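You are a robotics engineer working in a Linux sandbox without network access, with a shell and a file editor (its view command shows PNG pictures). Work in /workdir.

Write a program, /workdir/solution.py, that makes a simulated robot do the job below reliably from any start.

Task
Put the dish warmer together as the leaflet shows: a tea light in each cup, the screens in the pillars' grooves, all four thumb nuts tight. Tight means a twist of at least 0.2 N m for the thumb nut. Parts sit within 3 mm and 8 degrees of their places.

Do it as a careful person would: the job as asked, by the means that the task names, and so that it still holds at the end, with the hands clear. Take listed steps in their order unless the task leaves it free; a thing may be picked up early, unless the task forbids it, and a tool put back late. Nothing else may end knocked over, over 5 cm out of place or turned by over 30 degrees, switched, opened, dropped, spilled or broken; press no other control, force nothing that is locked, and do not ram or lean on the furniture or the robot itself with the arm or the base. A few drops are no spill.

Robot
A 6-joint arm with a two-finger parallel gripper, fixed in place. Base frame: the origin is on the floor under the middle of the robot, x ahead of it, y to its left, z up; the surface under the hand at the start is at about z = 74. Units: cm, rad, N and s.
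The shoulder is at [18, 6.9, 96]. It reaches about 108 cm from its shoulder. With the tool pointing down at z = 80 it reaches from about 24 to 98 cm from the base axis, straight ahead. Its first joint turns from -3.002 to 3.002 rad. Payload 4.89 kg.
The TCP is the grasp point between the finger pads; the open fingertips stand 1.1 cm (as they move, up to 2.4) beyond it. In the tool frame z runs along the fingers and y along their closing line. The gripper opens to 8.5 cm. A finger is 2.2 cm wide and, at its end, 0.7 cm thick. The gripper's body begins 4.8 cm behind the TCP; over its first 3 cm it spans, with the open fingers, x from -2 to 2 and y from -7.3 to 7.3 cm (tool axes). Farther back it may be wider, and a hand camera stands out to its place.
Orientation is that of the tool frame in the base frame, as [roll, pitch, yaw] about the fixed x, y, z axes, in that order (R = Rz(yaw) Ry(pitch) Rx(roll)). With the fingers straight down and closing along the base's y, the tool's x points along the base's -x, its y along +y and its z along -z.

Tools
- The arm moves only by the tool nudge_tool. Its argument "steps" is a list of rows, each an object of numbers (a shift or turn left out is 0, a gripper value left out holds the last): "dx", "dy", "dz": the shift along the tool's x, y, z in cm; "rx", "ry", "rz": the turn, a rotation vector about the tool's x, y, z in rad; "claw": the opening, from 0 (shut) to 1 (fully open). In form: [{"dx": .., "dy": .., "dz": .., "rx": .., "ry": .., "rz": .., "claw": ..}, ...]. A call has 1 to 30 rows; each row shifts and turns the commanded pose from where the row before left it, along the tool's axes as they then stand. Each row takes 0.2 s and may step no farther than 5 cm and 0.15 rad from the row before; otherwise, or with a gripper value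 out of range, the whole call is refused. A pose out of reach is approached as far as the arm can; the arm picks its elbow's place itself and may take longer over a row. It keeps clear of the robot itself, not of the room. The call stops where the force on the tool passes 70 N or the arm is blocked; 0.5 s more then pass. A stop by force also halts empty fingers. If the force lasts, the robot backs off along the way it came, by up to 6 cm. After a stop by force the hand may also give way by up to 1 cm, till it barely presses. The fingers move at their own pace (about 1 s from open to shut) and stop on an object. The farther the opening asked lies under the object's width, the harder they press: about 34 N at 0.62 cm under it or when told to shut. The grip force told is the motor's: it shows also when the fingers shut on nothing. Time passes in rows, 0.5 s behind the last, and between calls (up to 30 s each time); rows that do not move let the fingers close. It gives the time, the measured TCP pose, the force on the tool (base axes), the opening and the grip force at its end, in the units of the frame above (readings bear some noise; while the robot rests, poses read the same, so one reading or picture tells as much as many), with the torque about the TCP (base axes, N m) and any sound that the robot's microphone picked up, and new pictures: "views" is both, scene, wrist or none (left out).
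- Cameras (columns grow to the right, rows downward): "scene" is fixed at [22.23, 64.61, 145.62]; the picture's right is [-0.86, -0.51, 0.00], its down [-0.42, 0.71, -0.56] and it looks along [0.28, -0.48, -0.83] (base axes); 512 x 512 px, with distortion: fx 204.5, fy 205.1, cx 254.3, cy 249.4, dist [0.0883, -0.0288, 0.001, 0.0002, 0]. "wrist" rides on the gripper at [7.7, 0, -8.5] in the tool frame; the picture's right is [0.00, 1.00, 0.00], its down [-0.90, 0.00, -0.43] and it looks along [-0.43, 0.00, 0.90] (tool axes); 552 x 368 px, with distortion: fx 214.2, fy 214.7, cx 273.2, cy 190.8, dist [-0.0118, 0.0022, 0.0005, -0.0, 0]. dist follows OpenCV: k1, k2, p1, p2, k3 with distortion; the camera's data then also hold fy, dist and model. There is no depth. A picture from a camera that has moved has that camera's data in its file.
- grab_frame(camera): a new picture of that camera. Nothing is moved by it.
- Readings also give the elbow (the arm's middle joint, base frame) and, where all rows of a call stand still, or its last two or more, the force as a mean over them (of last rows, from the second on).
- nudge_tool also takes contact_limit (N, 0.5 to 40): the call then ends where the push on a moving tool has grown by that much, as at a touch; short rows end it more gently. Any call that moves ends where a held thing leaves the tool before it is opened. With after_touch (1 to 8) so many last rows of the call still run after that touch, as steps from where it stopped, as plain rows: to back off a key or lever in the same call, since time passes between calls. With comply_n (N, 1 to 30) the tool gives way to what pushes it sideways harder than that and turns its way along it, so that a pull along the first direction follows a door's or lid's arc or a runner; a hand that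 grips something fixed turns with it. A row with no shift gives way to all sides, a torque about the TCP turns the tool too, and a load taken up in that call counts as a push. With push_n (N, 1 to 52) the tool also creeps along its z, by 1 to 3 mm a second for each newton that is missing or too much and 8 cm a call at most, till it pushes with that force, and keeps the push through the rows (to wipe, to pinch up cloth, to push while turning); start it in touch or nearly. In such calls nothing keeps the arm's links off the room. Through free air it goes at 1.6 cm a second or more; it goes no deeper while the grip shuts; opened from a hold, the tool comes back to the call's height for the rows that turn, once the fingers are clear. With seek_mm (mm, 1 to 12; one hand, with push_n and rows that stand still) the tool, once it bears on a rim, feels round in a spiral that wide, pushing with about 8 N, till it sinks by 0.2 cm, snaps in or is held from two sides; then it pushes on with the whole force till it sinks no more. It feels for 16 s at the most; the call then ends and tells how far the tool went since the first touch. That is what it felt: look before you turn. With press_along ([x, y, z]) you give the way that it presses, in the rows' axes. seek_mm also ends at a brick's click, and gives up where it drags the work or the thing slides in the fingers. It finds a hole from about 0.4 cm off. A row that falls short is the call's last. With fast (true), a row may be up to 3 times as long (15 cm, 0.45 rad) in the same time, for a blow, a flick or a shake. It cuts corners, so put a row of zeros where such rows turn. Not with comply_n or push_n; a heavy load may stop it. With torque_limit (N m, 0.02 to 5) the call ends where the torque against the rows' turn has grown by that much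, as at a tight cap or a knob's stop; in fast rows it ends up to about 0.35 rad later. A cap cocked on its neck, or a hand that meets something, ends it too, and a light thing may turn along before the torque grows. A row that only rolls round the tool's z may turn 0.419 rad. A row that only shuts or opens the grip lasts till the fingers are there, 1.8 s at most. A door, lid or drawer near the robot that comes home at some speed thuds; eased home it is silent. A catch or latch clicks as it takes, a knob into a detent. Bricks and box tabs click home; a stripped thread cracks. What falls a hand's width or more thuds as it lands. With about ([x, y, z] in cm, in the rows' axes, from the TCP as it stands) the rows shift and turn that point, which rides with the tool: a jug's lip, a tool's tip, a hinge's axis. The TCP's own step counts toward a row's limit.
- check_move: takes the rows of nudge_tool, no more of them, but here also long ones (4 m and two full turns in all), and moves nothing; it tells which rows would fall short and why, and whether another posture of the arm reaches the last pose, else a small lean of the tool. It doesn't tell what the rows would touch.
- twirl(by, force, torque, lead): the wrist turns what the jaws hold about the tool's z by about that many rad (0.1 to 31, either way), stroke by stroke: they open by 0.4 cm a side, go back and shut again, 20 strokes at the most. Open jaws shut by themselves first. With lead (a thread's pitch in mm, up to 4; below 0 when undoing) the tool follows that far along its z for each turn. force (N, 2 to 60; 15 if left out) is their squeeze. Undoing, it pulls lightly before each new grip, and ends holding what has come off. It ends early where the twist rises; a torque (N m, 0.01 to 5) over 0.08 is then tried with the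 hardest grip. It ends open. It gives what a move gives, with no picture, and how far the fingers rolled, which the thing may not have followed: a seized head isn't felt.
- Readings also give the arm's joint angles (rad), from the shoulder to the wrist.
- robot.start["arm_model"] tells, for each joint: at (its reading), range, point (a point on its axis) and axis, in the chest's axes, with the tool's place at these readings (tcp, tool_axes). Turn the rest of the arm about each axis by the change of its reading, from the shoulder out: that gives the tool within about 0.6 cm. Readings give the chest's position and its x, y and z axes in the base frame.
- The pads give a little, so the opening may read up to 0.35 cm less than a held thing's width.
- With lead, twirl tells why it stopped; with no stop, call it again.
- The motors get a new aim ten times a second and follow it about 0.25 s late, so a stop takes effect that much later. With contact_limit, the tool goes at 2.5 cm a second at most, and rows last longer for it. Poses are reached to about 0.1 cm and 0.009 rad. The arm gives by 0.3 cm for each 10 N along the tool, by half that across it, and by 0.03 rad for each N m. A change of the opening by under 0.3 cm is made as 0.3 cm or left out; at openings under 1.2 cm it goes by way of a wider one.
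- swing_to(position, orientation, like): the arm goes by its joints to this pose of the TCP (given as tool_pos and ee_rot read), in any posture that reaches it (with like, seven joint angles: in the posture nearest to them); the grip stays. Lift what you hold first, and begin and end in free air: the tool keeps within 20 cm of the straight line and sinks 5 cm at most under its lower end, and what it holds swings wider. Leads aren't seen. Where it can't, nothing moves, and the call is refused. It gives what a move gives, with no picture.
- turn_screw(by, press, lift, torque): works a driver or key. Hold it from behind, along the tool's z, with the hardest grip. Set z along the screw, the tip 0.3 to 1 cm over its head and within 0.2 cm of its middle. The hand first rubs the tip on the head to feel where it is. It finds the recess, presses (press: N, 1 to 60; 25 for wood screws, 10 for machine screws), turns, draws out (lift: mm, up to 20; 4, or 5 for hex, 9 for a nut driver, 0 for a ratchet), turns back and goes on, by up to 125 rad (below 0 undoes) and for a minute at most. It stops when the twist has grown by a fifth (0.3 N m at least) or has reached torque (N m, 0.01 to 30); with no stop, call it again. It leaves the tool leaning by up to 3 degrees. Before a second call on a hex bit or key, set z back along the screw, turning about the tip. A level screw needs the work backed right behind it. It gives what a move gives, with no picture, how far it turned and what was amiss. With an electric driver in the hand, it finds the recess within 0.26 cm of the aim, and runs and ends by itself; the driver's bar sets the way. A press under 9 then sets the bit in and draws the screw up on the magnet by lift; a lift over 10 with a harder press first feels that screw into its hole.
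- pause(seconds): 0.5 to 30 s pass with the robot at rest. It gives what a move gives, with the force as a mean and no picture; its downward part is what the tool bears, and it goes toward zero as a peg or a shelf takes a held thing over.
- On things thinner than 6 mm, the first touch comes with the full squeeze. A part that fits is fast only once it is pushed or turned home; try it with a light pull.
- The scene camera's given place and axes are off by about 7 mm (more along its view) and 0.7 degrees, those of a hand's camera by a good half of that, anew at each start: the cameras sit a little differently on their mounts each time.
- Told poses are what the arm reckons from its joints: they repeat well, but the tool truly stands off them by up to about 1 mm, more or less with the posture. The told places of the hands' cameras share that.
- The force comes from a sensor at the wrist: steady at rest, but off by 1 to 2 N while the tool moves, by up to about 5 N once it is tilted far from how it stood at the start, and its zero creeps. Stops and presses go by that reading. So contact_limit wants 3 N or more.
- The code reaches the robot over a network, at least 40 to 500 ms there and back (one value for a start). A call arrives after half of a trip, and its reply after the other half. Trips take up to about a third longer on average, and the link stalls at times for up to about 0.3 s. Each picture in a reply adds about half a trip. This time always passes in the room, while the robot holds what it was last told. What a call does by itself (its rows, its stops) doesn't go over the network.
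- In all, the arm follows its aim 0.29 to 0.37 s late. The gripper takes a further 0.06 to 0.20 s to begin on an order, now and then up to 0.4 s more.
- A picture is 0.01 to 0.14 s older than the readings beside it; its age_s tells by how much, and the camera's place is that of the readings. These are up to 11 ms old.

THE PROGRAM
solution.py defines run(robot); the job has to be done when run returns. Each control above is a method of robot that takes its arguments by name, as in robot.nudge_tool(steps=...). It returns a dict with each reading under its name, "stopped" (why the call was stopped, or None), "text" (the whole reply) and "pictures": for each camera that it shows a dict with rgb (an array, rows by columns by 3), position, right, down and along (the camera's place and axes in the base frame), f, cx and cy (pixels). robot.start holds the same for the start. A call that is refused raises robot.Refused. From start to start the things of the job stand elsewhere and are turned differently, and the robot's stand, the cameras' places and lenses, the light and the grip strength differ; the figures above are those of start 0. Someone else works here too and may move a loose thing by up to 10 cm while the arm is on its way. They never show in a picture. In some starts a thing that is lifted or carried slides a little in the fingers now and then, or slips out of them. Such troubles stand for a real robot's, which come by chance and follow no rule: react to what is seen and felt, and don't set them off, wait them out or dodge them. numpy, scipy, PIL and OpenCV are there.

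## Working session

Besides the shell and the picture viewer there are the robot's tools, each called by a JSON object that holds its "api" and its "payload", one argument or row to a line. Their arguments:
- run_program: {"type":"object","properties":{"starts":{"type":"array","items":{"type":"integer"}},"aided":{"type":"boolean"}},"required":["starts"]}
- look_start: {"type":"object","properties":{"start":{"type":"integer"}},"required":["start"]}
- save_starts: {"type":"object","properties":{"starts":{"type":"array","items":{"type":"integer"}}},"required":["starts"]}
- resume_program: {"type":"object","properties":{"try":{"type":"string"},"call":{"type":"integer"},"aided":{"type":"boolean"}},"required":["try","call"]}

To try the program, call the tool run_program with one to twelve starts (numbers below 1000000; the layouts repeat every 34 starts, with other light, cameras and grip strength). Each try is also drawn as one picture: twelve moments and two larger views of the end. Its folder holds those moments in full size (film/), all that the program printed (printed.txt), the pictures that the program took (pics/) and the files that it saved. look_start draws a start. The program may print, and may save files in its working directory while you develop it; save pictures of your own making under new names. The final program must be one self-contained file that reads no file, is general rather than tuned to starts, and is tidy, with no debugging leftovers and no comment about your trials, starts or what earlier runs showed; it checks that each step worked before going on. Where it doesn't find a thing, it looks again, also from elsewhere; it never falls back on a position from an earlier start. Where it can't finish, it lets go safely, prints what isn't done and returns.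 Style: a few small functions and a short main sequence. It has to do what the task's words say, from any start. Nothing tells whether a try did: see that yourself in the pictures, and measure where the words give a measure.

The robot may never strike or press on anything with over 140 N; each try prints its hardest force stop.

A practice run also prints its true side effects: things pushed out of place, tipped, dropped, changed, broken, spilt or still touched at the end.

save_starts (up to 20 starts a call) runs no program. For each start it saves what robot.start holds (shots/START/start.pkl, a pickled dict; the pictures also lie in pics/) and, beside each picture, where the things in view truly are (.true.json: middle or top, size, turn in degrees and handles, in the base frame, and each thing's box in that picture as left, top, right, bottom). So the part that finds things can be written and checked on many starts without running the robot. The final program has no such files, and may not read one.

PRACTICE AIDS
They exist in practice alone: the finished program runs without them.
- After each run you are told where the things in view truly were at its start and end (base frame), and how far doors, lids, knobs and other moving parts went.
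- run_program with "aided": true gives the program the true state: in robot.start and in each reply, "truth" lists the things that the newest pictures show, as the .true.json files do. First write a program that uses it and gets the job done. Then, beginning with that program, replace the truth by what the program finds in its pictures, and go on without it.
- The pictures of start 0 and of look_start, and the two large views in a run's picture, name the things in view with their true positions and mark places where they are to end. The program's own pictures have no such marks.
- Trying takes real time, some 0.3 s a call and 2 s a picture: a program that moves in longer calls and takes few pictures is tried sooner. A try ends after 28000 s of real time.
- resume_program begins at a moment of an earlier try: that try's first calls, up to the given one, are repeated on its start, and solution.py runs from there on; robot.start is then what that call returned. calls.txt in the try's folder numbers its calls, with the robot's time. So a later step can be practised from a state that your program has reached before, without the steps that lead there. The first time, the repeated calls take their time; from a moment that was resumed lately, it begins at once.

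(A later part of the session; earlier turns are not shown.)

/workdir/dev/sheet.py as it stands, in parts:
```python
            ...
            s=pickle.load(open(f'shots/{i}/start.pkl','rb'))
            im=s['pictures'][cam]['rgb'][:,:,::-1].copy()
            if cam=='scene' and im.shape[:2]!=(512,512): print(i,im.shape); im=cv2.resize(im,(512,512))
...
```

View /workdir/dev/out/scene_0.jpg

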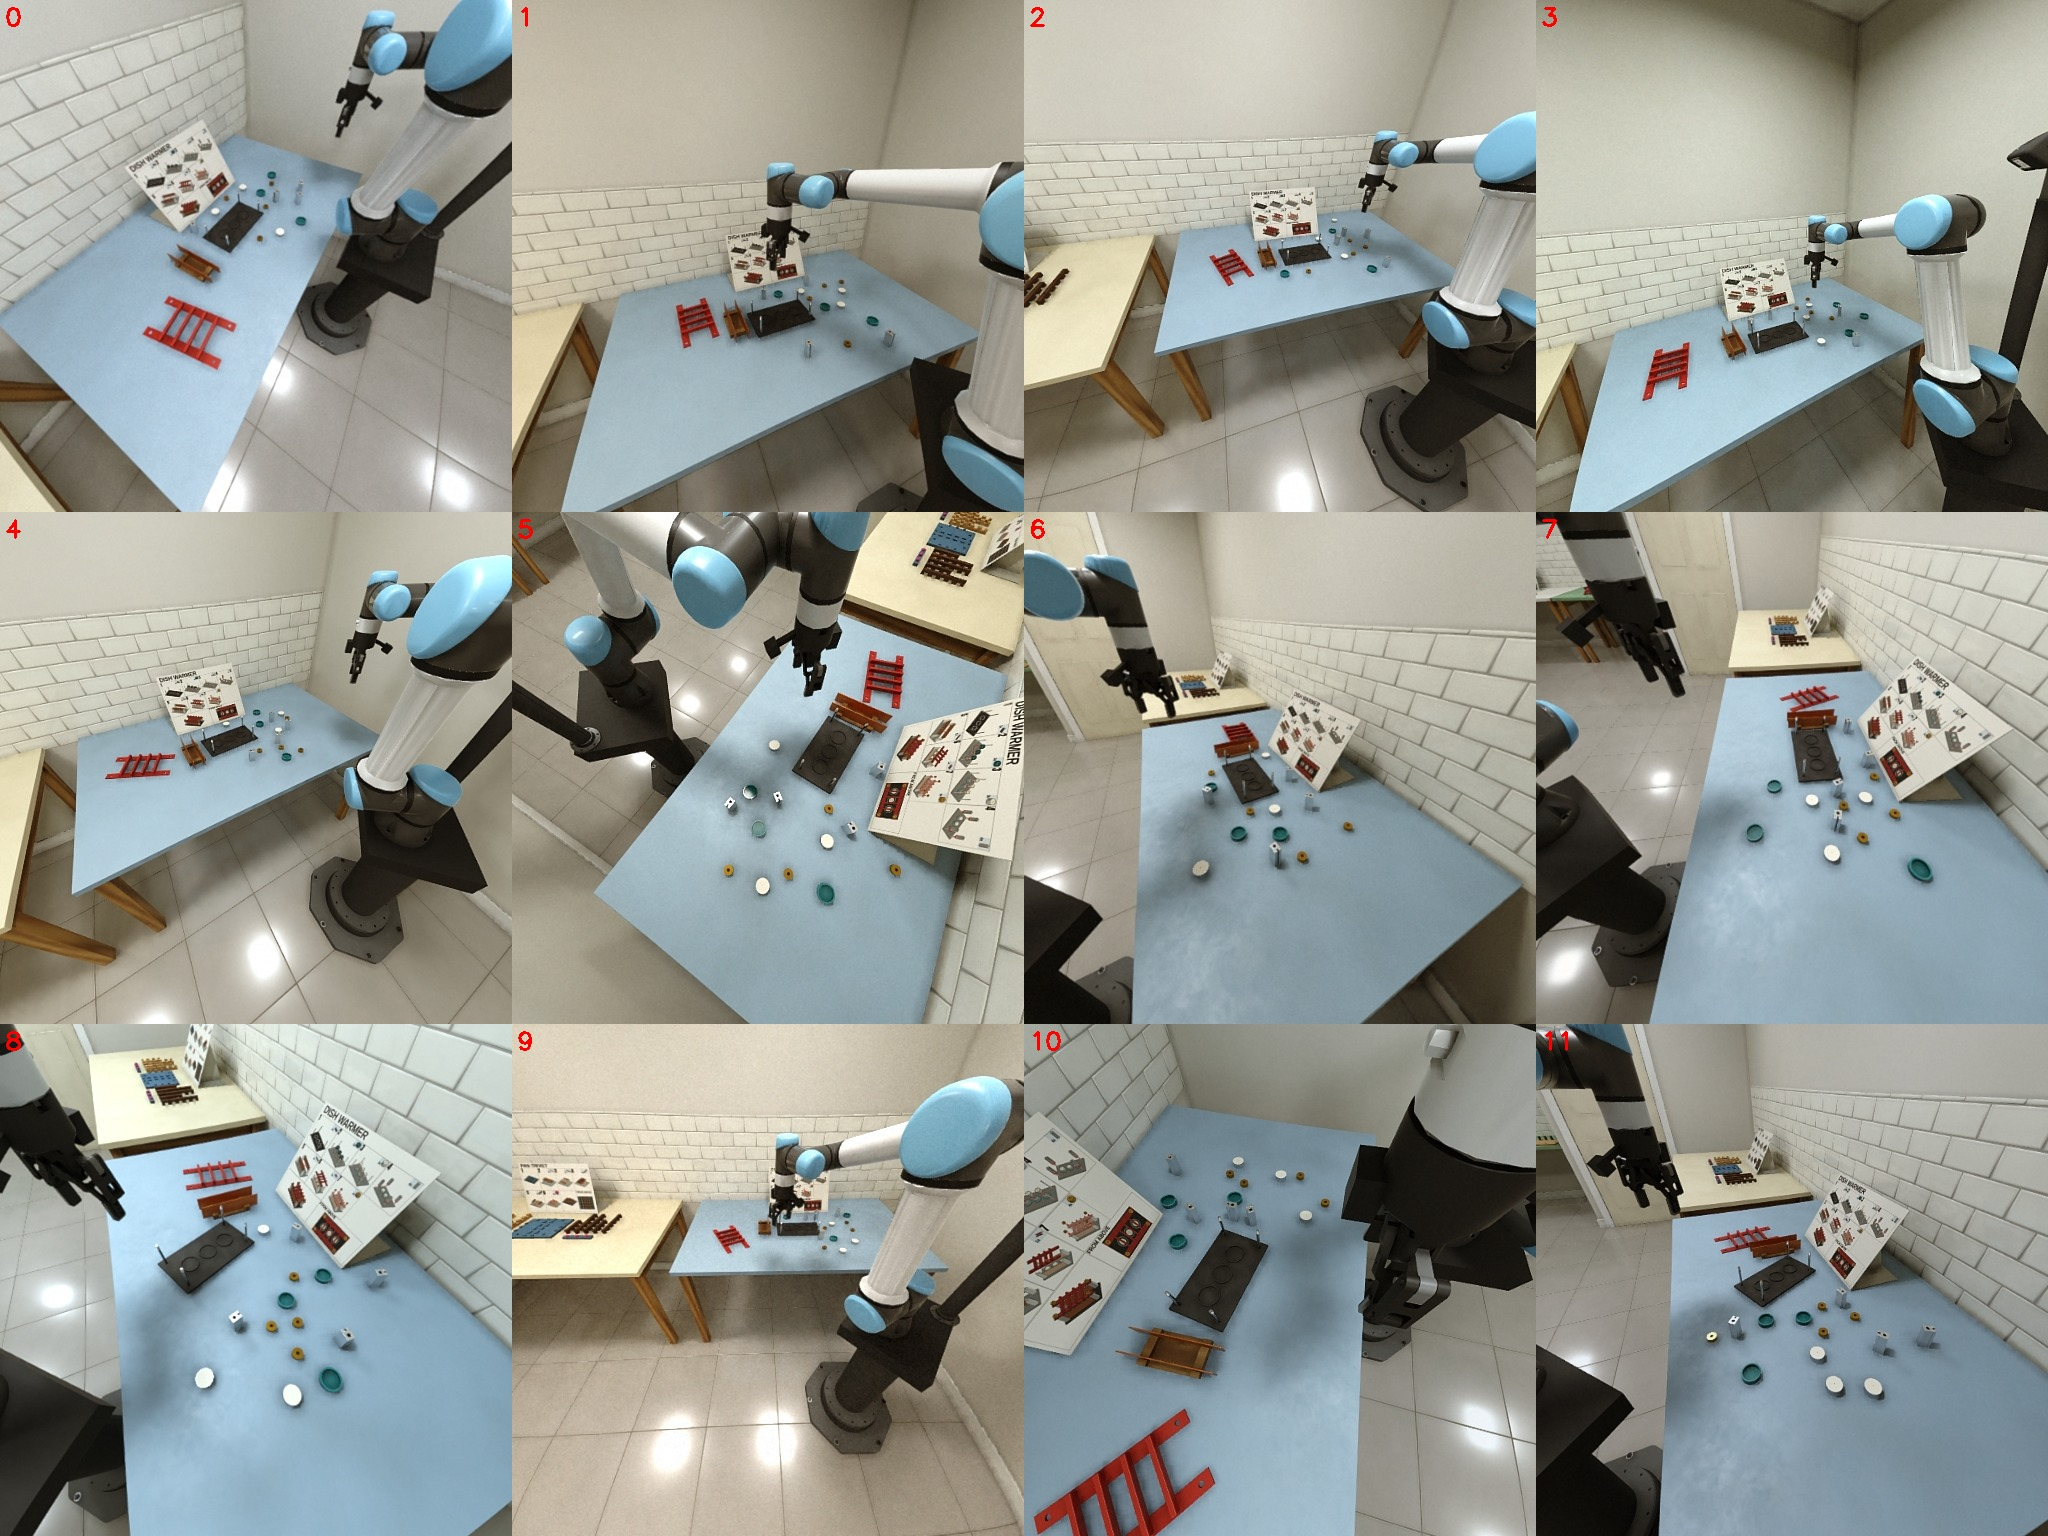

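View /workdir/dev/out/scene_12.jpg

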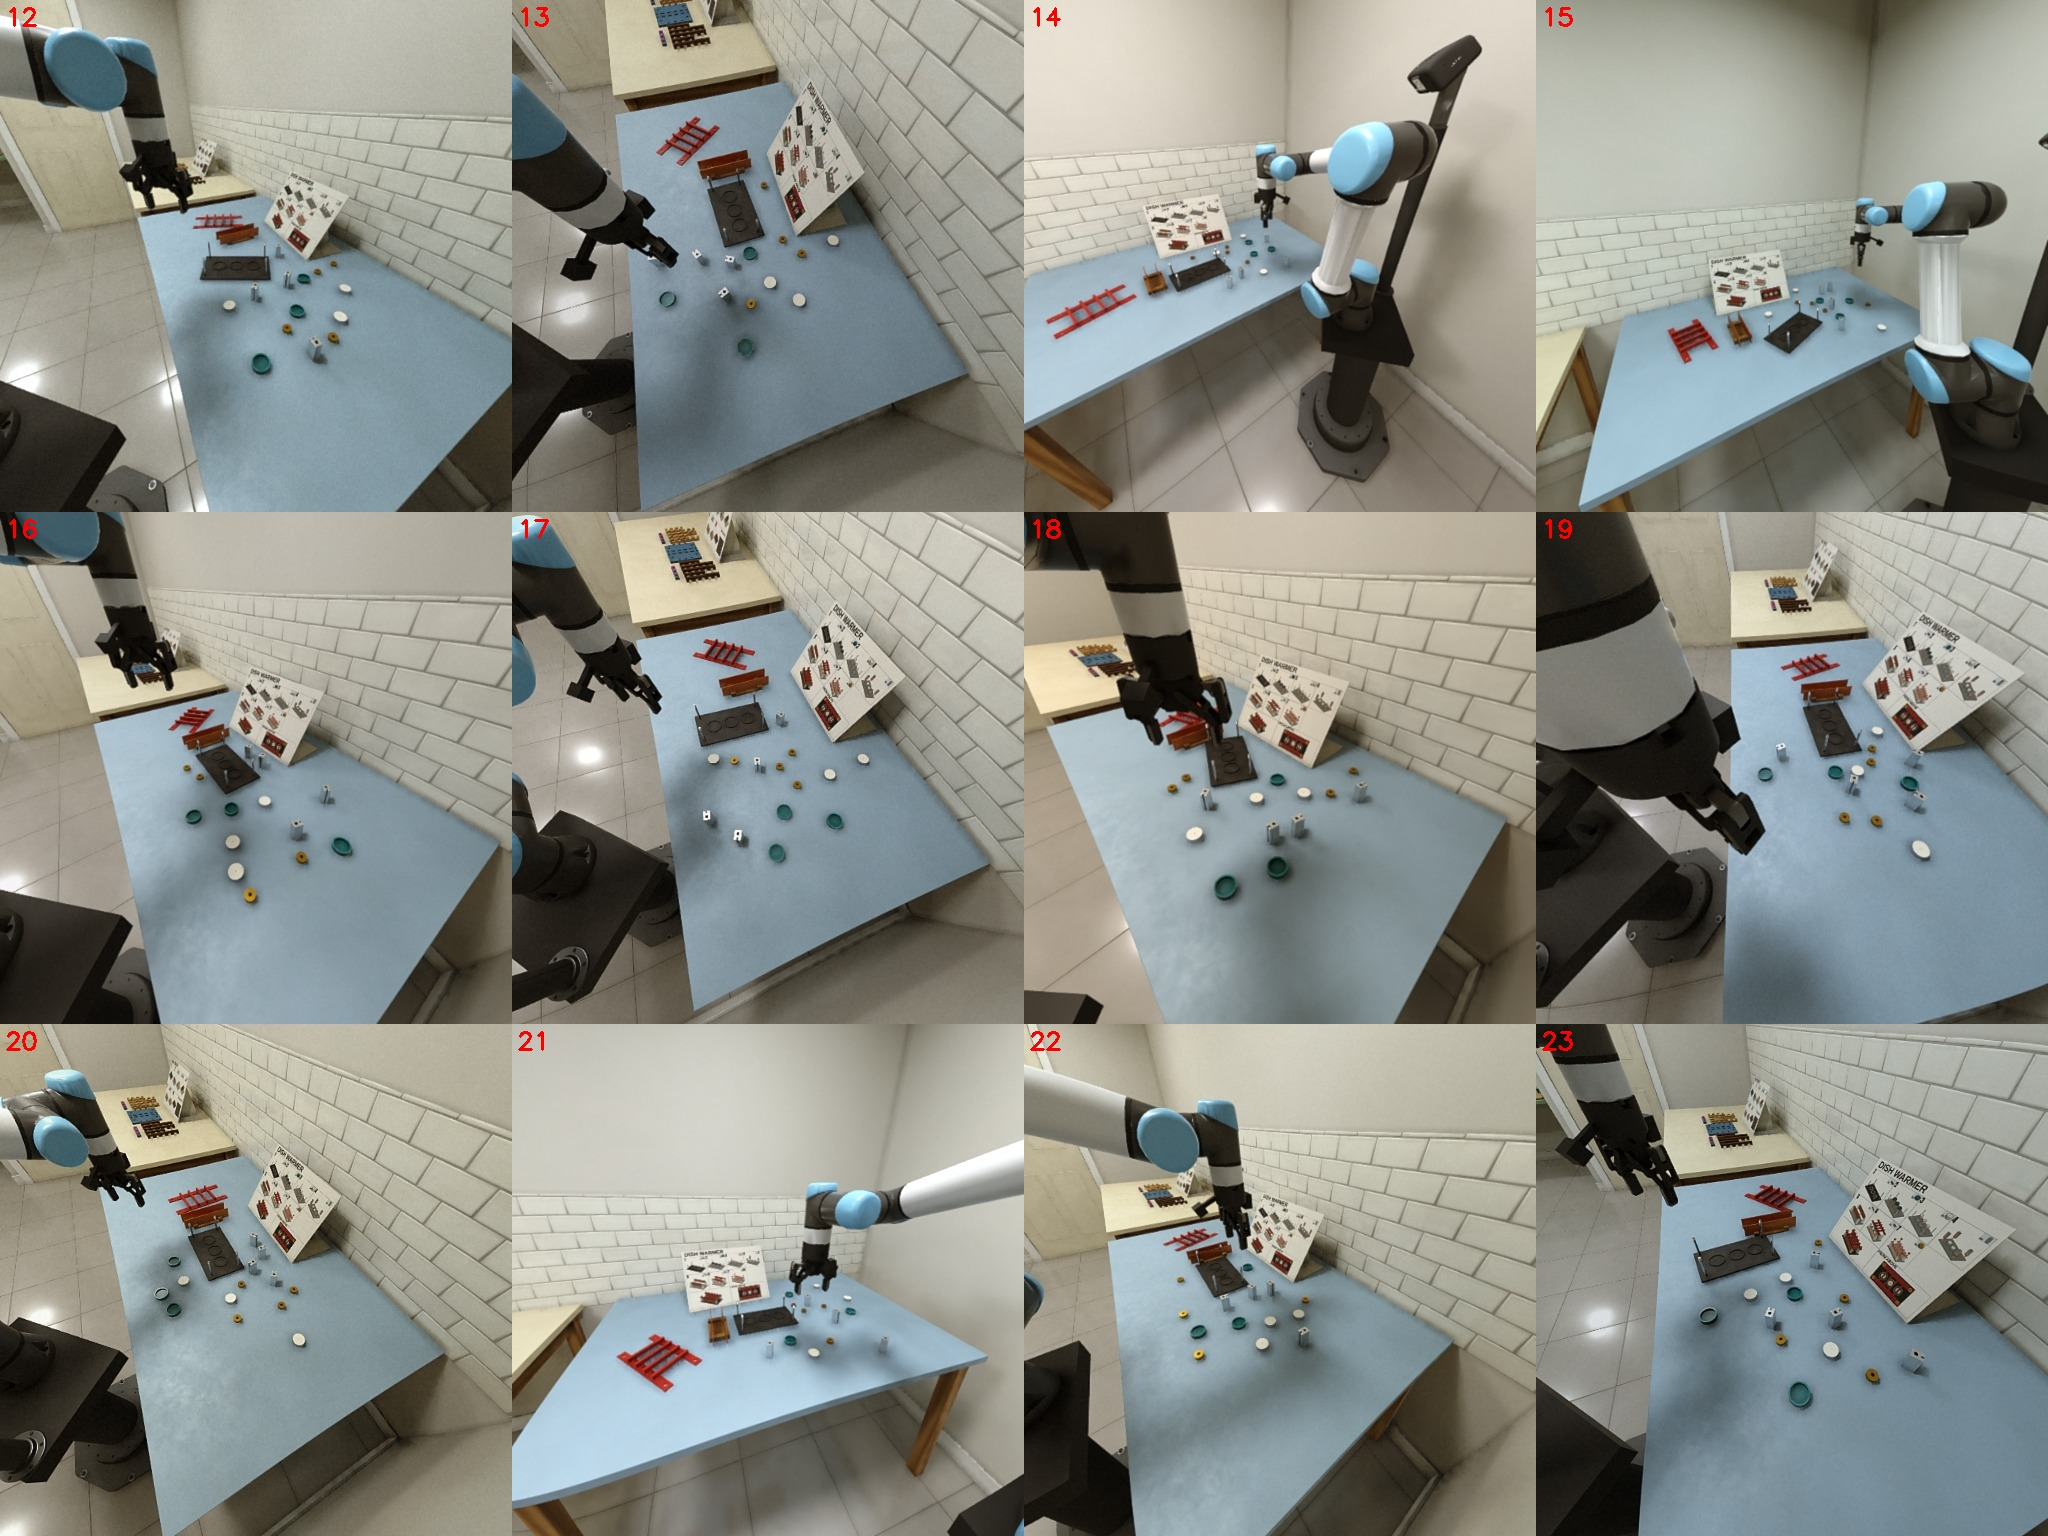

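View /workdir/dev/out/wrist_0.jpg

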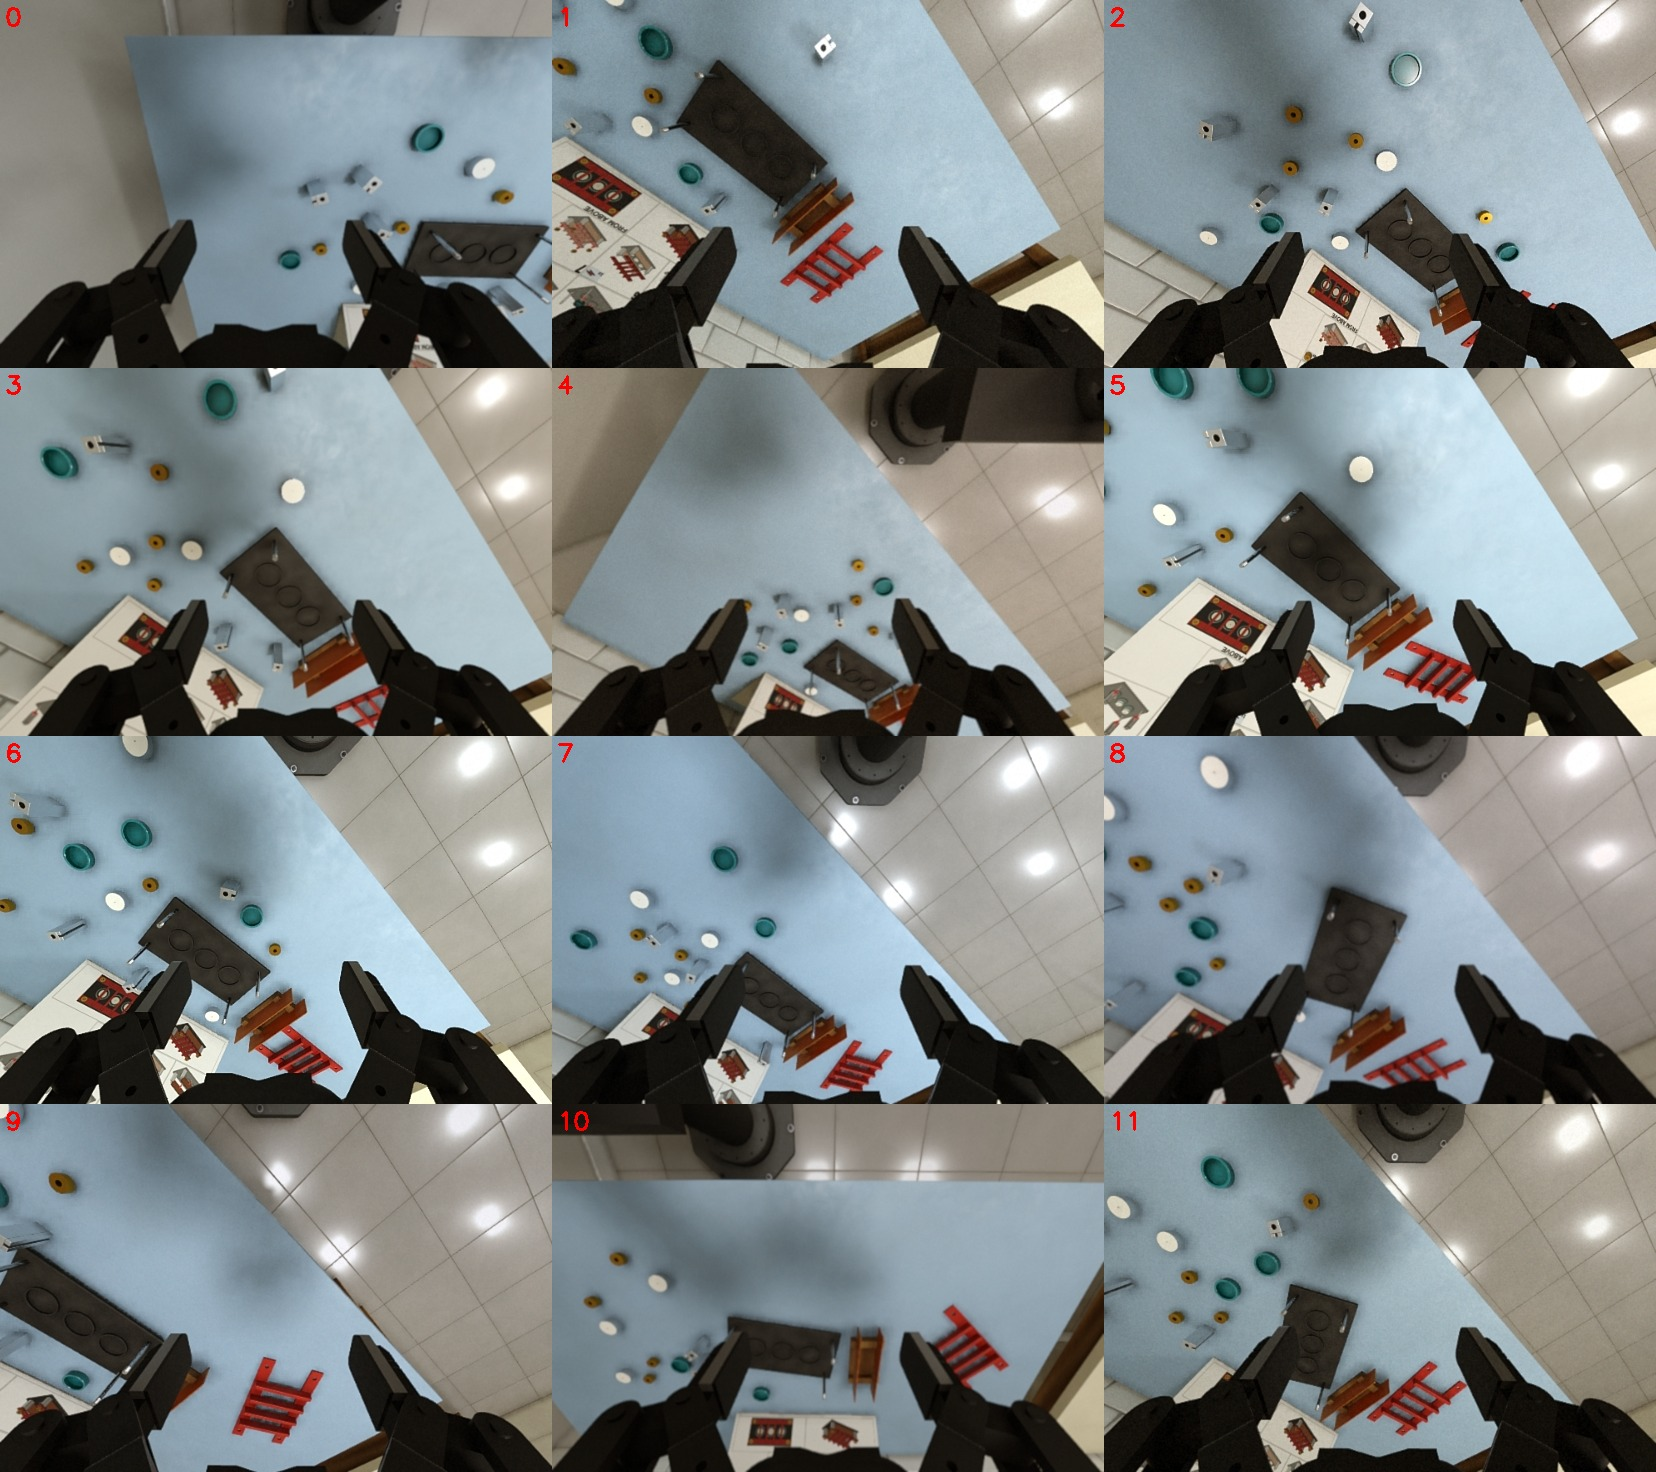

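```bash
cd /workdir && cat > dev/lib0.py <<'E'
import math, pickle, time
import cv2
import numpy as np
from scipy.spatial.transform import Rotation as Rot

def down(yaw, tilt=0.0, tilt_dir=None):
    """tool down; yaw = direction the camera looks toward (tool -x)"""
    c, s = math.cos(yaw), math.sin(yaw)
    R = np.array([[-c, -s, 0], [-s, c, 0], [0, 0, -1.0]])
    if tilt:
        d = yaw if tilt_dir is None else tilt_dir
        R = Rot.from_rotvec(tilt * np.array([math.sin(d), -math.cos(d), 0])).as_matrix() @ R
    return R

class Arm:
    def __init__(s, robot):
        s.r = robot; s.take(robot.start); s.log = []
    def take(s, o):
        s.o = o; s.p = np.array(o['tool_pos'], float); s.R = Rot.from_euler('xyz', o['ee_rot']).as_matrix()
        return o
    def rows(s, p, R, step=4.5, turn=0.14, claw=None):
        p = np.array(p, float); rv = Rot.from_matrix(s.R.T @ R).as_rotvec()
        n = max(1, math.ceil(np.linalg.norm(p - s.p) / step), math.ceil(np.linalg.norm(rv) / turn))
        out = []
        for i in range(n):
            Ri = s.R @ Rot.from_rotvec(rv * i / n).as_matrix()
            d = Ri.T @ (p - s.p) / n
            row = dict(zip(('dx', 'dy', 'dz', 'rx', 'ry', 'rz'), map(float, [*d, *(rv / n)])))
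            if claw is not None: row['claw'] = claw
            out.append(row)
        return out
    def go(s, p, R=None, views=None, step=4.5, claw=None, **kw):
        R = s.R if R is None else R
        rows = s.rows(p, R, step=step, claw=claw)
        while len(rows) > 30:
            s.take(s.r.nudge_tool(steps=rows[:30], **kw)); rows = rows[30:]
        if views: kw['views'] = views
        return s.take(s.r.nudge_tool(steps=rows, **kw))
    def shot(s, name, cam='wrist'):
        o = s.r.grab_frame(camera=cam)
        s.log.append((name, s.o, o))
        pickle.dump((s.o, o), open(name + '.pkl', 'wb'))
        return o
E
cat dev/lib0.py - > solution.py <<'E'

def run(robot):
    a = Arm(robot)
    print(robot.start.keys())
    def at(name, p, R):
        o = a.go(p, R); print(name, p, o['text'].replace('\n', ' | '))
        o = a.shot(name); 
        return o
    o = at('a0', [55, 10, 108], down(0))
    print(o.keys(), o['text'])
    at('leaf0', [72, 12, 104], down(0, 0.7))
    at('leaf1', [80, 5, 106], down(0, 0.7))
    at('leaf2', [80, 22, 106], down(0, 0.7))
    at('leaf3', [76, 5, 96], down(0, 0.7))
    at('leaf4', [76, 22, 96], down(0, 0.7))
    at('b0', [64, 16, 95], down(0))
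    at('b1', [60, 16, 88], down(0))
    at('b2', [60, 41, 88], down(0))
    at('g0', [50, 60, 90], down(0))
    at('g1', [46, 56, 82], down(0.8))
    at('up', [46, 36, 95], down(0))
    at('up2', [44, -12, 95], down(0))
    at('p0', [44.2, -11.9, 84], down(0))
    at('p1', [48, -11.9, 84], down(0))
    at('c0', [38, -1.5, 84], down(0))
    at('c1', [39, -1.5, 78], down(0))
    at('t1', [43, 9.6, 78], down(0))
    at('n1', [48.8, 16.8, 78], down(0))
    a.go([48.8, 16.8, 95])
E
```

```text
(no output)
```

{"api": "run_program", "payload": {
  "starts": [0],
  "aided": true
}}

```text
start 0: the program ran to its end; ended at 47 s after 39 calls; force stops 0; side effects: none; picture: runs/004_start0/film.png
truly, at the start (base frame, cm): warmer base middle [62.7, 16.0, 78.5], turned -92.0 degrees; candle cup middle [65.0, -24.1, 74.7], turned 19.0 degrees; tea light middle [42.8, 9.6, 74.9], turned -47.0 degrees; candle cup middle [37.7, -1.5, 74.7], turned -35.0 degrees; tea light middle [72.9, -7.0, 74.9], turned 76.0 degrees; candle cup middle [63.1, -8.7, 74.7], turned -75.0 degrees; tea light middle [74.7, 14.2, 74.9], turned -11.0 degrees; grooved pillar middle [75.4, 27.7, 77.1], turned -52.0 degrees; grooved pillar middle [44.2, -11.9, 77.1], turned -35.0 degrees; grooved pillar middle [46.8, -20.2, 77.1], turned -70.0 degrees; grooved pillar middle [54.1, -7.9, 77.1], turned 73.0 degrees; wind screen middle [64.0, 44.0, 76.9], turned 0.0 degrees; wind screen middle [64.0, 39.0, 76.9], turned 0.0 degrees; top grate middle [49.9, 60.4, 75.1], turned 9.0 degrees; thumb nut middle [48.8, 16.8, 74.7], turned 85.0 degrees; thumb nut middle [75.8, 3.6, 74.7], turned 165.0 degrees
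truly, at the end (base frame, cm): warmer base middle [62.7, 16.0, 78.5], turned -92.0 degrees; candle cup middle [65.0, -24.1, 74.7], turned 19.0 degrees; tea light middle [42.8, 9.6, 74.9], turned -47.0 degrees; candle cup middle [37.7, -1.5, 74.7], turned -35.0 degrees; tea light middle [72.9, -7.0, 74.9], turned 76.0 degrees; candle cup middle [63.1, -8.7, 74.7], turned -75.0 degrees; tea light middle [74.7, 14.2, 74.9], turned -11.0 degrees; grooved pillar middle [75.4, 27.7, 77.1], turned -52.0 degrees; grooved pillar middle [44.2, -11.9, 77.1], turned -35.0 degrees; grooved pillar middle [46.8, -20.2, 77.1], turned -70.0 degrees; grooved pillar middle [54.1, -7.9, 77.1], turned 73.0 degrees; wind screen middle [64.0, 44.0, 76.9], turned 0.0 degrees; wind screen middle [64.0, 39.0, 76.9], turned 0.0 degrees; top grate middle [49.9, 60.4, 75.1], turned 9.0 degrees; thumb nut middle [48.8, 16.8, 74.7], turned 85.0 degrees; thumb nut middle [75.8, 3.6, 74.7], turned 165.0 degrees
t the tool's z of: [3.665, -2.269] | chest position: [-0.01, -0.0, 96.01] | chest axes: [[1.0, 0.0, 0.0], [0.0, 1.0, 0.0], [0.0, 0.0, 1.0]]
p1 [48, -11.9, 84] clock: 37.1 | tool_pos: [48.04, -11.86, 83.99] | ee_rot: [-3.136, 0.0, -3.136] | contact_force: [-0.2, 0.1, -0.2] | ft_torque: [-0.02, -0.01, 0.01] | gripper_width: 8.51 | grasp_force: 0.0 | joint angles: [-0.585, 0.145, 0.0, 2.293, 2.442, 1.574, -0.59] | elbow: [11.5, -2.81, 138.11] | joints allow a turn about the tool's z of: [3.491, -2.443] | chest position: [-0.0, -0.0, 96.01] | chest axes: [[1.0, 0.0, -0.0001], [0.0, 1.0, 0.0], [0.0001, 0.0, 1.0]]
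c0 [38, -1.5, 84] clock: 39.1 | tool_pos: [37.94, -1.47, 83.96] | ee_rot: [3.142, 0.005, 3.138] | contact_force: [0.0, 0.3, 0.0] | ft_torque: [-0.03, 0.01, -0.01] | gripper_width: 8.51 | grasp_force: 0.0 | joint angles: [-0.48, -0.154, 0.0, 2.59, 2.442, 1.569, -0.476] | elbow: [0.6, 3.61, 138.0] | joints allow a turn about the tool's z of: [3.491, -2.443] | chest position: [-0.02, -0.0, 96.01] | chest axes: [[1.0, 0.0, 0.0001], [0.0, 1.0, 0.0], [-0.0001, 0.0, 1.0]]
c1 [39, -1.5, 78] clock: 40.7 | tool_pos: [38.95, -1.49, 78.06] | ee_rot: [3.14, -0.002, -3.137] | contact_force: [-0.1, 0.1, 0.1] | ft_torque: [-0.03, 0.0, 0.03] | gripper_width: 8.51 | grasp_force: 0.1 | joint angles: [-0.464, 0.108, 0.0, 2.623, 2.728, 1.569, -0.469] | elbow: [10.41, -1.41, 138.28] | joints allow a turn about the tool's z of: [3.491, -2.443] | chest position: [-0.0, -0.0, 96.01] | chest axes: [[1.0, 0.0, -0.0001], [0.0, 1.0, 0.0], [0.0001, 0.0, 1.0]]
t1 [43, 9.6, 78] clock: 42.5 | tool_pos: [43.04, 9.63, 77.98] | ee_rot: [3.14, -0.004, 3.138] | contact_force: [-0.1, -0.2, -0.1] | ft_torque: [0.04, -0.01, 0.04] | gripper_width: 8.51 | grasp_force: 0.1 | joint angles: [-0.105, 0.211, 0.0, 2.482, 2.691, 1.569, -0.101] | elbow: [14.99, -0.21, 137.59] | joints allow a turn about the tool's z of: [3.142, -2.967] | chest position: [-0.01, 0.01, 96.01] | chest axes: [[1.0, 0.0001, 0.0], [-0.0001, 1.0, 0.0], [0.0, 0.0, 1.0]]
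n1 [48.8, 16.8, 78] clock: 44.3 | tool_pos: [48.85, 16.8, 78.08] | ee_rot: [-3.136, 0.0, -3.136] | contact_force: [-0.2, -0.1, -0.1] | ft_torque: [-0.01, -0.01, 0.01] | gripper_width: 8.51 | grasp_force: 0.0 | joint angles: [0.08, 0.34, 0.0, 2.269, 2.608, 1.576, 0.077] | elbow: [20.09, 1.8, 136.1] | joints allow a turn about the tool's z of: [2.967, -3.142] | chest position: [-0.01, -0.0, 96.01] | chest axes: [[1.0, 0.0, 0.0], [0.0, 1.0, 0.0], [0.0, 0.0, 1.0]]
```

```bash
cd /workdir && ls runs/004_start0 runs/004_start0/pics | head -80 | tr '\n' ' '; cut -c1-420 runs/004_start0/printed.txt | head -12; cut -c1-200 runs/004_start0/calls.txt | head -8
cat > dev/mont.py <<'E'
import sys,pickle,cv2,numpy as np
# mont.py out cols scale files...
out,cols,sc=sys.argv[1],int(sys.argv[2]),float(sys.argv[3])
ims=[]
for f in sys.argv[4:]:
    if f.endswith('.pkl'):
        o=pickle.load(open(f,'rb'))
        o=o[1] if isinstance(o,tuple) else o
        im=(list(o['pictures'].values())[0]['rgb'] if 'pictures' in o else o['rgb'])[:,:,::-1].copy()
    else: im=cv2.imread(f)
    im=cv2.resize(im,None,fx=sc,fy=sc,interpolation=cv2.INTER_CUBIC if sc>1 else cv2.INTER_AREA)
    cv2.putText(im,f.split('/')[-1][:-4],(5,18),0,0.6,(0,0,255),2); ims.append(im)
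h=max(i.shape[0] for i in ims); w=max(i.shape[1] for i in ims)
ims=[cv2.copyMakeBorder(i,0,h-i.shape[0],0,w-i.shape[1],0) for i in ims]
while len(ims)%cols: ims.append(np.zeros_like(ims[0]))
cv2.imwrite(out,np.vstack([np.hstack(ims[r:r+cols]) for r in range(0,len(ims),cols)]),[1,93])
E
cd runs/004_start0; python3 ../../dev/mont.py ../../dev/out/a.jpg 2 1.8 leaf1.pkl leaf2.pkl leaf3.pkl leaf4.pkl
```

```text
runs/004_start0: a0.pkl b0.pkl b1.pkl b2.pkl c0.pkl c1.pkl calls.txt film film.png g0.pkl g1.pkl leaf0.pkl leaf1.pkl leaf2.pkl leaf3.pkl leaf4.pkl n1.pkl p0.pkl p1.pkl pics printed.txt solution.py t1.pkl up.pkl up2.pkl  runs/004_start0/pics: 000_scene.json 000_scene.png 000_wrist.json 000_wrist.png 002_wrist.json 002_wrist.png 005_wrist.json 005_wrist.png 007_wrist.json 007_wrist.png 009_wrist.json 009_wrist.png 012_wrist.json 012_wrist.png 014_wrist.json 014_wrist.png 016_wrist.json 016_wrist.png 019_wrist.json 019_wrist.png 021_wrist.json 021_wrist.png 024_wrist.json 024_wrist.png 026_wrist.json 026_wrist.png 029_wrist.json 029_wrist.png 031_wrist.json 031_wrist.png 034_wrist.json 034_wrist.png 036_wrist.json 036_wrist.png 038_wrist.json 038_wrist.png 040_wrist.json 040_wrist.png 043_wrist.json 043_wrist.png 045_wrist.json 045_wrist.png dict_keys(['stopped', 'text', 'clock', 'tool_pos', 'ee_rot', 'contact_force', 'ft_torque', 'gripper_width', 'grasp_force', 'joint angles', 'elbow', 'chest position', 'chest axes', 'truth', 'pictures', 'arm_model'])
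a0 [55, 10, 108] clock: 2.9 | tool_pos: [54.97, 10.07, 107.94] | ee_rot: [-3.14, 0.003, -3.14] | contact_force: [-0.1, -0.3, -0.3] | ft_torque: [0.01, -0.04, 0.03] | gripper_width: 8.51 | grasp_force: 0.1 | joint angles: [-0.068, -0.014, 0.0, 1.749, 1.738, 1.573, -0.07] | elbow: [5.51, 0.69, 138.51] | joints allow a turn about the tool's z of: [3.142, -2.967] | chest position: [-0.01, -0.0, 96.01] | chest axes: [[1.0
dict_keys(['stopped', 'text', 'taken', 'truth', 'pictures']) taken
leaf0 [72, 12, 104] clock: 5.1 | tool_pos: [71.98, 11.98, 104.03] | ee_rot: [-3.142, 0.695, 3.14] | contact_force: [0.7, 2.9, 1.8] | ft_torque: [-0.34, 0.3, -0.3] | gripper_width: 8.51 | grasp_force: 0.0 | joint angles: [-0.028, 0.225, 0.0, 1.918, 2.836, 1.553, -0.021] | elbow: [15.5, 0.4, 137.4] | joints allow a turn about the tool's z of: [2.967, -2.967] | chest position: [-0.01, -0.0, 96.01] | chest axes: [[1.0, 0
leaf1 [80, 5, 106] clock: 6.8 | tool_pos: [80.07, 4.95, 105.98] | ee_rot: [3.14, 0.695, -3.141] | contact_force: [0.7, 3.9, 0.9] | ft_torque: [-0.45, 0.23, -0.43] | gripper_width: 8.51 | grasp_force: 0.1 | joint angles: [-0.147, 0.349, 0.0, 1.689, 2.728, 1.477, -0.112] | elbow: [20.51, -1.38, 135.88] | joints allow a turn about the tool's z of: [3.142, -2.793] | chest position: [-0.01, -0.0, 96.01] | chest axes: [[1.
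leaf2 [80, 22, 106] clock: 9.7 | tool_pos: [80.03, 21.93, 106.0] | ee_rot: [-3.14, 0.71, -3.141] | contact_force: [1.1, 3.5, 1.3] | ft_torque: [-0.36, 0.32, -0.41] | gripper_width: 8.51 | grasp_force: 0.1 | joint angles: [0.143, 0.431, 0.0, 1.581, 2.717, 1.665, 0.108] | elbow: [23.49, 3.2, 134.6] | joints allow a turn about the tool's z of: [2.793, -3.142] | chest position: [-0.01, -0.0, 96.01] | chest axes: [[1.0, 0
leaf3 [76, 5, 96] clock: 12.8 | tool_pos: [75.93, 5.15, 96.03] | ee_rot: [-3.14, 0.698, 3.142] | contact_force: [0.8, 3.8, 1.6] | ft_torque: [-0.43, 0.28, -0.4] | gripper_width: 8.51 | grasp_force: 0.1 | joint angles: [-0.152, 0.405, 0.0, 1.922, 3.019, 1.475, -0.117] | elbow: [22.6, -1.8, 135.11] | joints allow a turn about the tool's z of: [3.142, -2.793] | chest position: [-0.01, -0.0, 96.01] | chest axes: [[1.0, 0
leaf4 [76, 22, 96] clock: 14.9 | tool_pos: [75.98, 21.99, 96.05] | ee_rot: [3.142, 0.698, 3.14] | contact_force: [1.1, 3.4, 1.5] | ft_torque: [-0.38, 0.32, -0.37] | gripper_width: 8.51 | grasp_force: 0.0 | joint angles: [0.154, 0.482, 0.0, 1.798, 2.971, 1.672, 0.119] | elbow: [25.3, 3.68, 133.7] | joints allow a turn about the tool's z of: [2.793, -3.142] | chest position: [-0.01, -0.0, 96.01] | chest axes: [[1.0, 0.
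b0 [64, 16, 95] clock: 17.3 | tool_pos: [63.98, 15.95, 94.97] | ee_rot: [3.138, 0.004, 3.14] | contact_force: [-0.1, 0.3, -0.1] | ft_torque: [-0.05, 0.0, 0.01] | gripper_width: 8.51 | grasp_force: 0.1 | joint angles: [0.042, 0.319, 0.0, 1.707, 2.03, 1.567, 0.044] | elbow: [19.3, 1.29, 136.4] | joints allow a turn about the tool's z of: [2.967, -2.967] | chest position: [-0.01, -0.0, 96.01] | chest axes: [[1.0, 0.0, 0
b1 [60, 16, 88] clock: 19.1 | tool_pos: [60.08, 15.97, 88.0] | ee_rot: [-3.14, -0.004, -3.136] | contact_force: [0.1, 0.2, 0.0] | ft_torque: [-0.04, 0.01, 0.01] | gripper_width: 8.51 | grasp_force: 0.1 | joint angles: [0.047, 0.332, 0.0, 1.897, 2.225, 1.571, 0.042] | elbow: [19.79, 1.41, 136.18] | joints allow a turn about the tool's z of: [2.967, -2.967] | chest position: [-0.01, -0.0, 96.01] | chest axes: [[1.0, 0.
b2 [60, 41, 88] clock: 22.3 | tool_pos: [60.09, 40.91, 87.98] | ee_rot: [3.142, 0.003, 3.138] | contact_force: [0.0, -0.1, -0.3] | ft_torque: [0.0, 0.01, 0.04] | gripper_width: 8.51 | grasp_force: 0.0 | joint angles: [0.449, 0.56, 0.0, 1.541, 2.103, 1.573, 0.454] | elbow: [26.09, 10.41, 132.01] | joints allow a turn about the tool's z of: [2.618, -3.491] | chest position: [-0.01, -0.0, 96.01] | chest axes: [[1.0, 0.0
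g0 [50, 60, 90] clock: 24.5 | tool_pos: [49.89, 60.05, 90.06] | ee_rot: [-3.142, 0.0, -3.138] | contact_force: [0.0, -0.3, -0.2] | ft_torque: [0.04, 0.0, 0.02] | gripper_width: 8.51 | grasp_force: 0.1 | joint angles: [0.759, 0.682, 0.0, 1.272, 1.957, 1.571, 0.756] | elbow: [25.0, 19.0, 129.0] | joints allow a turn about the tool's z of: [2.269, -3.665] | chest position: [-0.01, -0.0, 96.01] | chest axes: [[1.0, 0.000
1 2.9 s nudge_tool
2 3.1 s grab_frame
3 5.1 s nudge_tool
4 5.3 s grab_frame
5 6.8 s nudge_tool
6 7.1 s grab_frame
7 9.7 s nudge_tool
8 9.9 s grab_frame
```

View /workdir/dev/out/a.jpg

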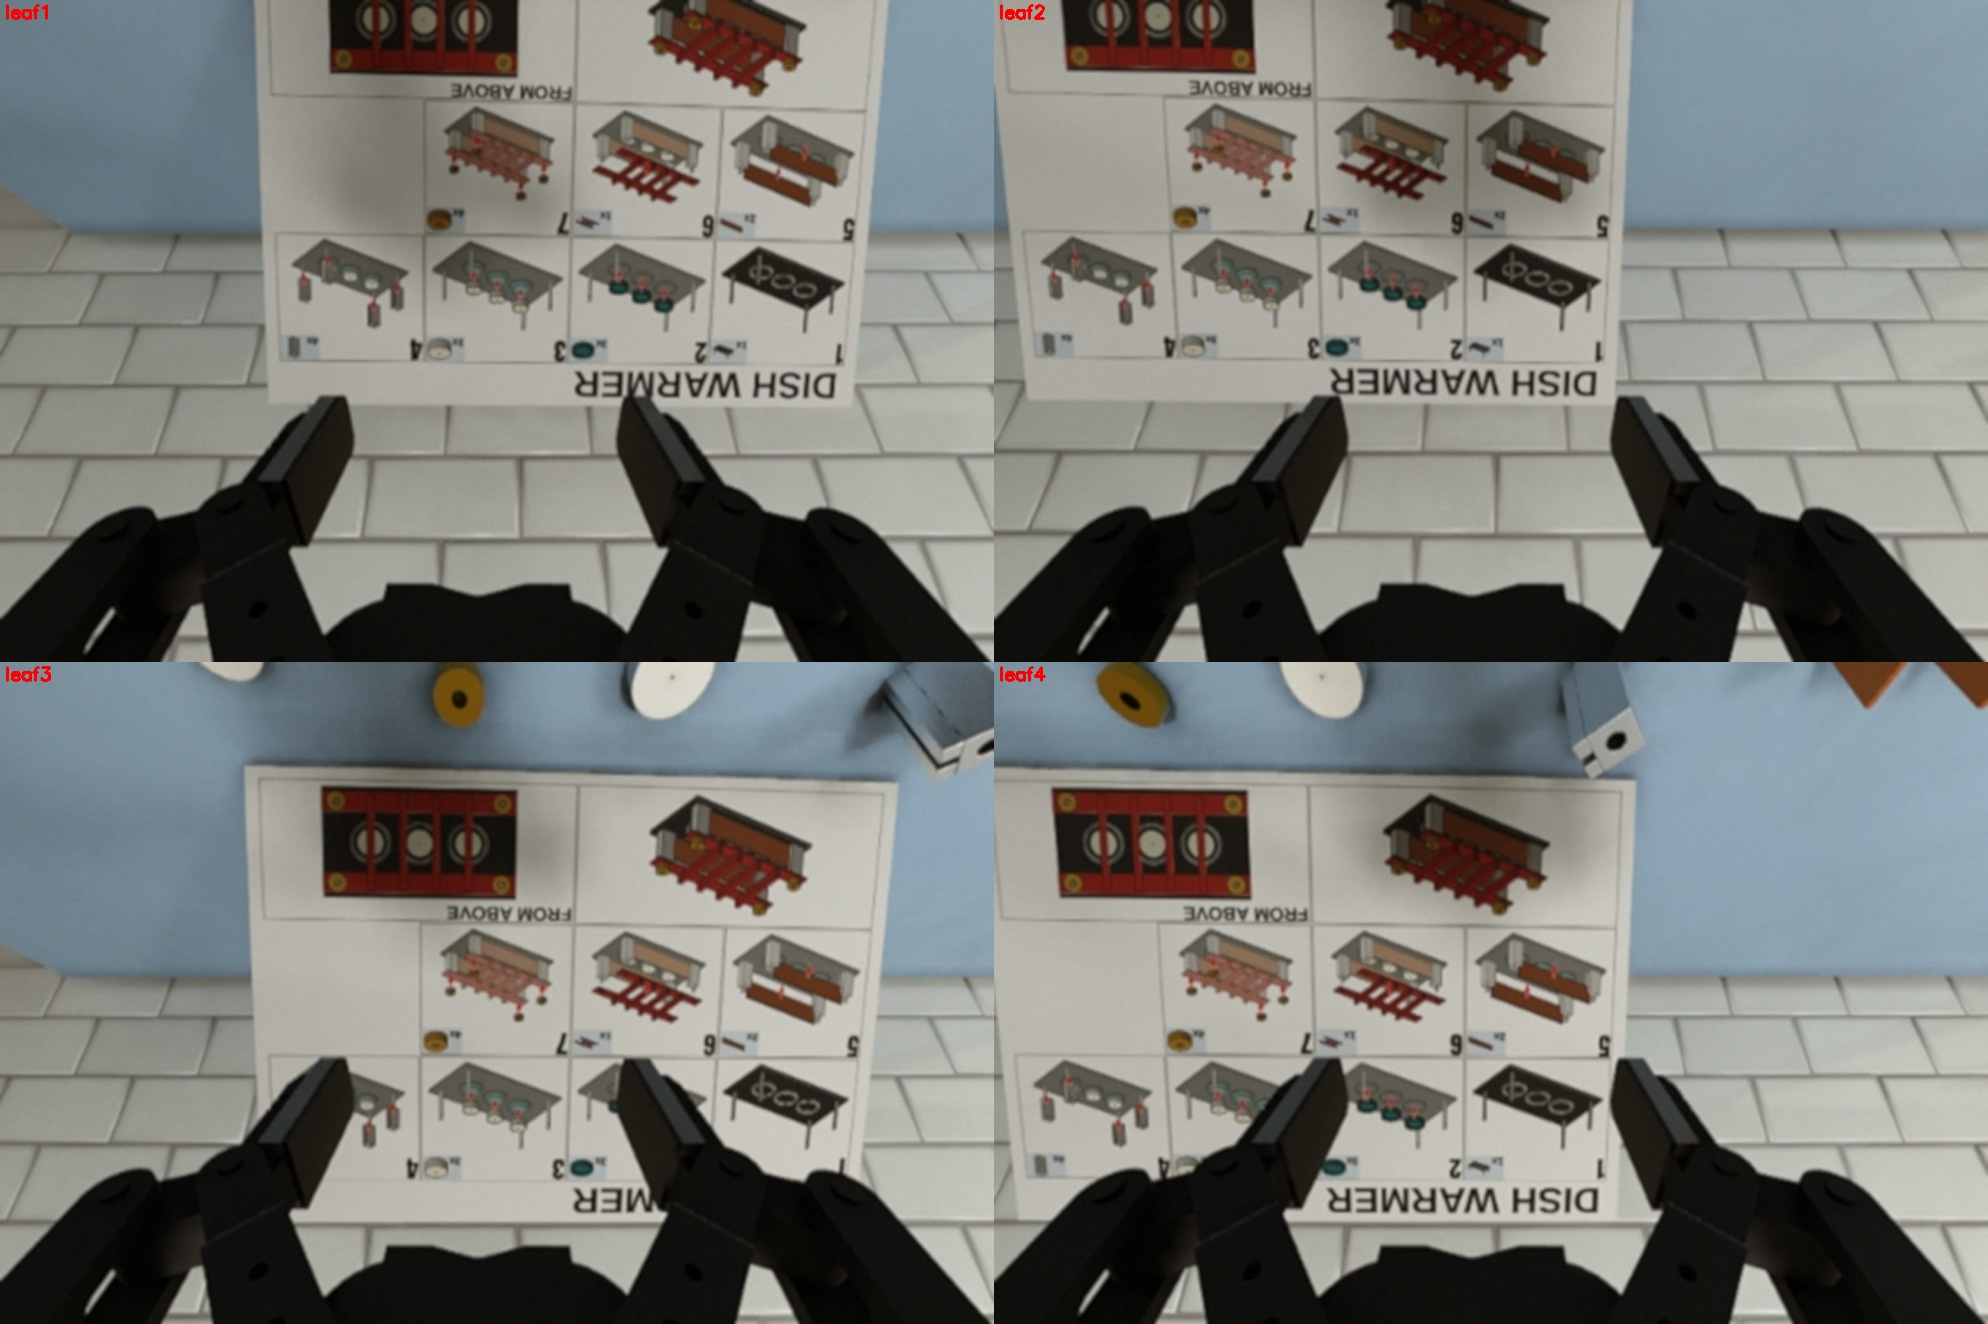

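```bash
cd /workdir/runs/004_start0; python3 ../../dev/mont.py ../../dev/out/a.jpg 2 1.8 b0.pkl b1.pkl b2.pkl g0.pkl g1.pkl p0.pkl;  python3 ../../dev/mont.py ../../dev/out/b.jpg 2 1.8 p1.pkl c1.pkl t1.pkl n1.pkl
```

```text
(no output)
```

View /workdir/dev/out/a.jpg

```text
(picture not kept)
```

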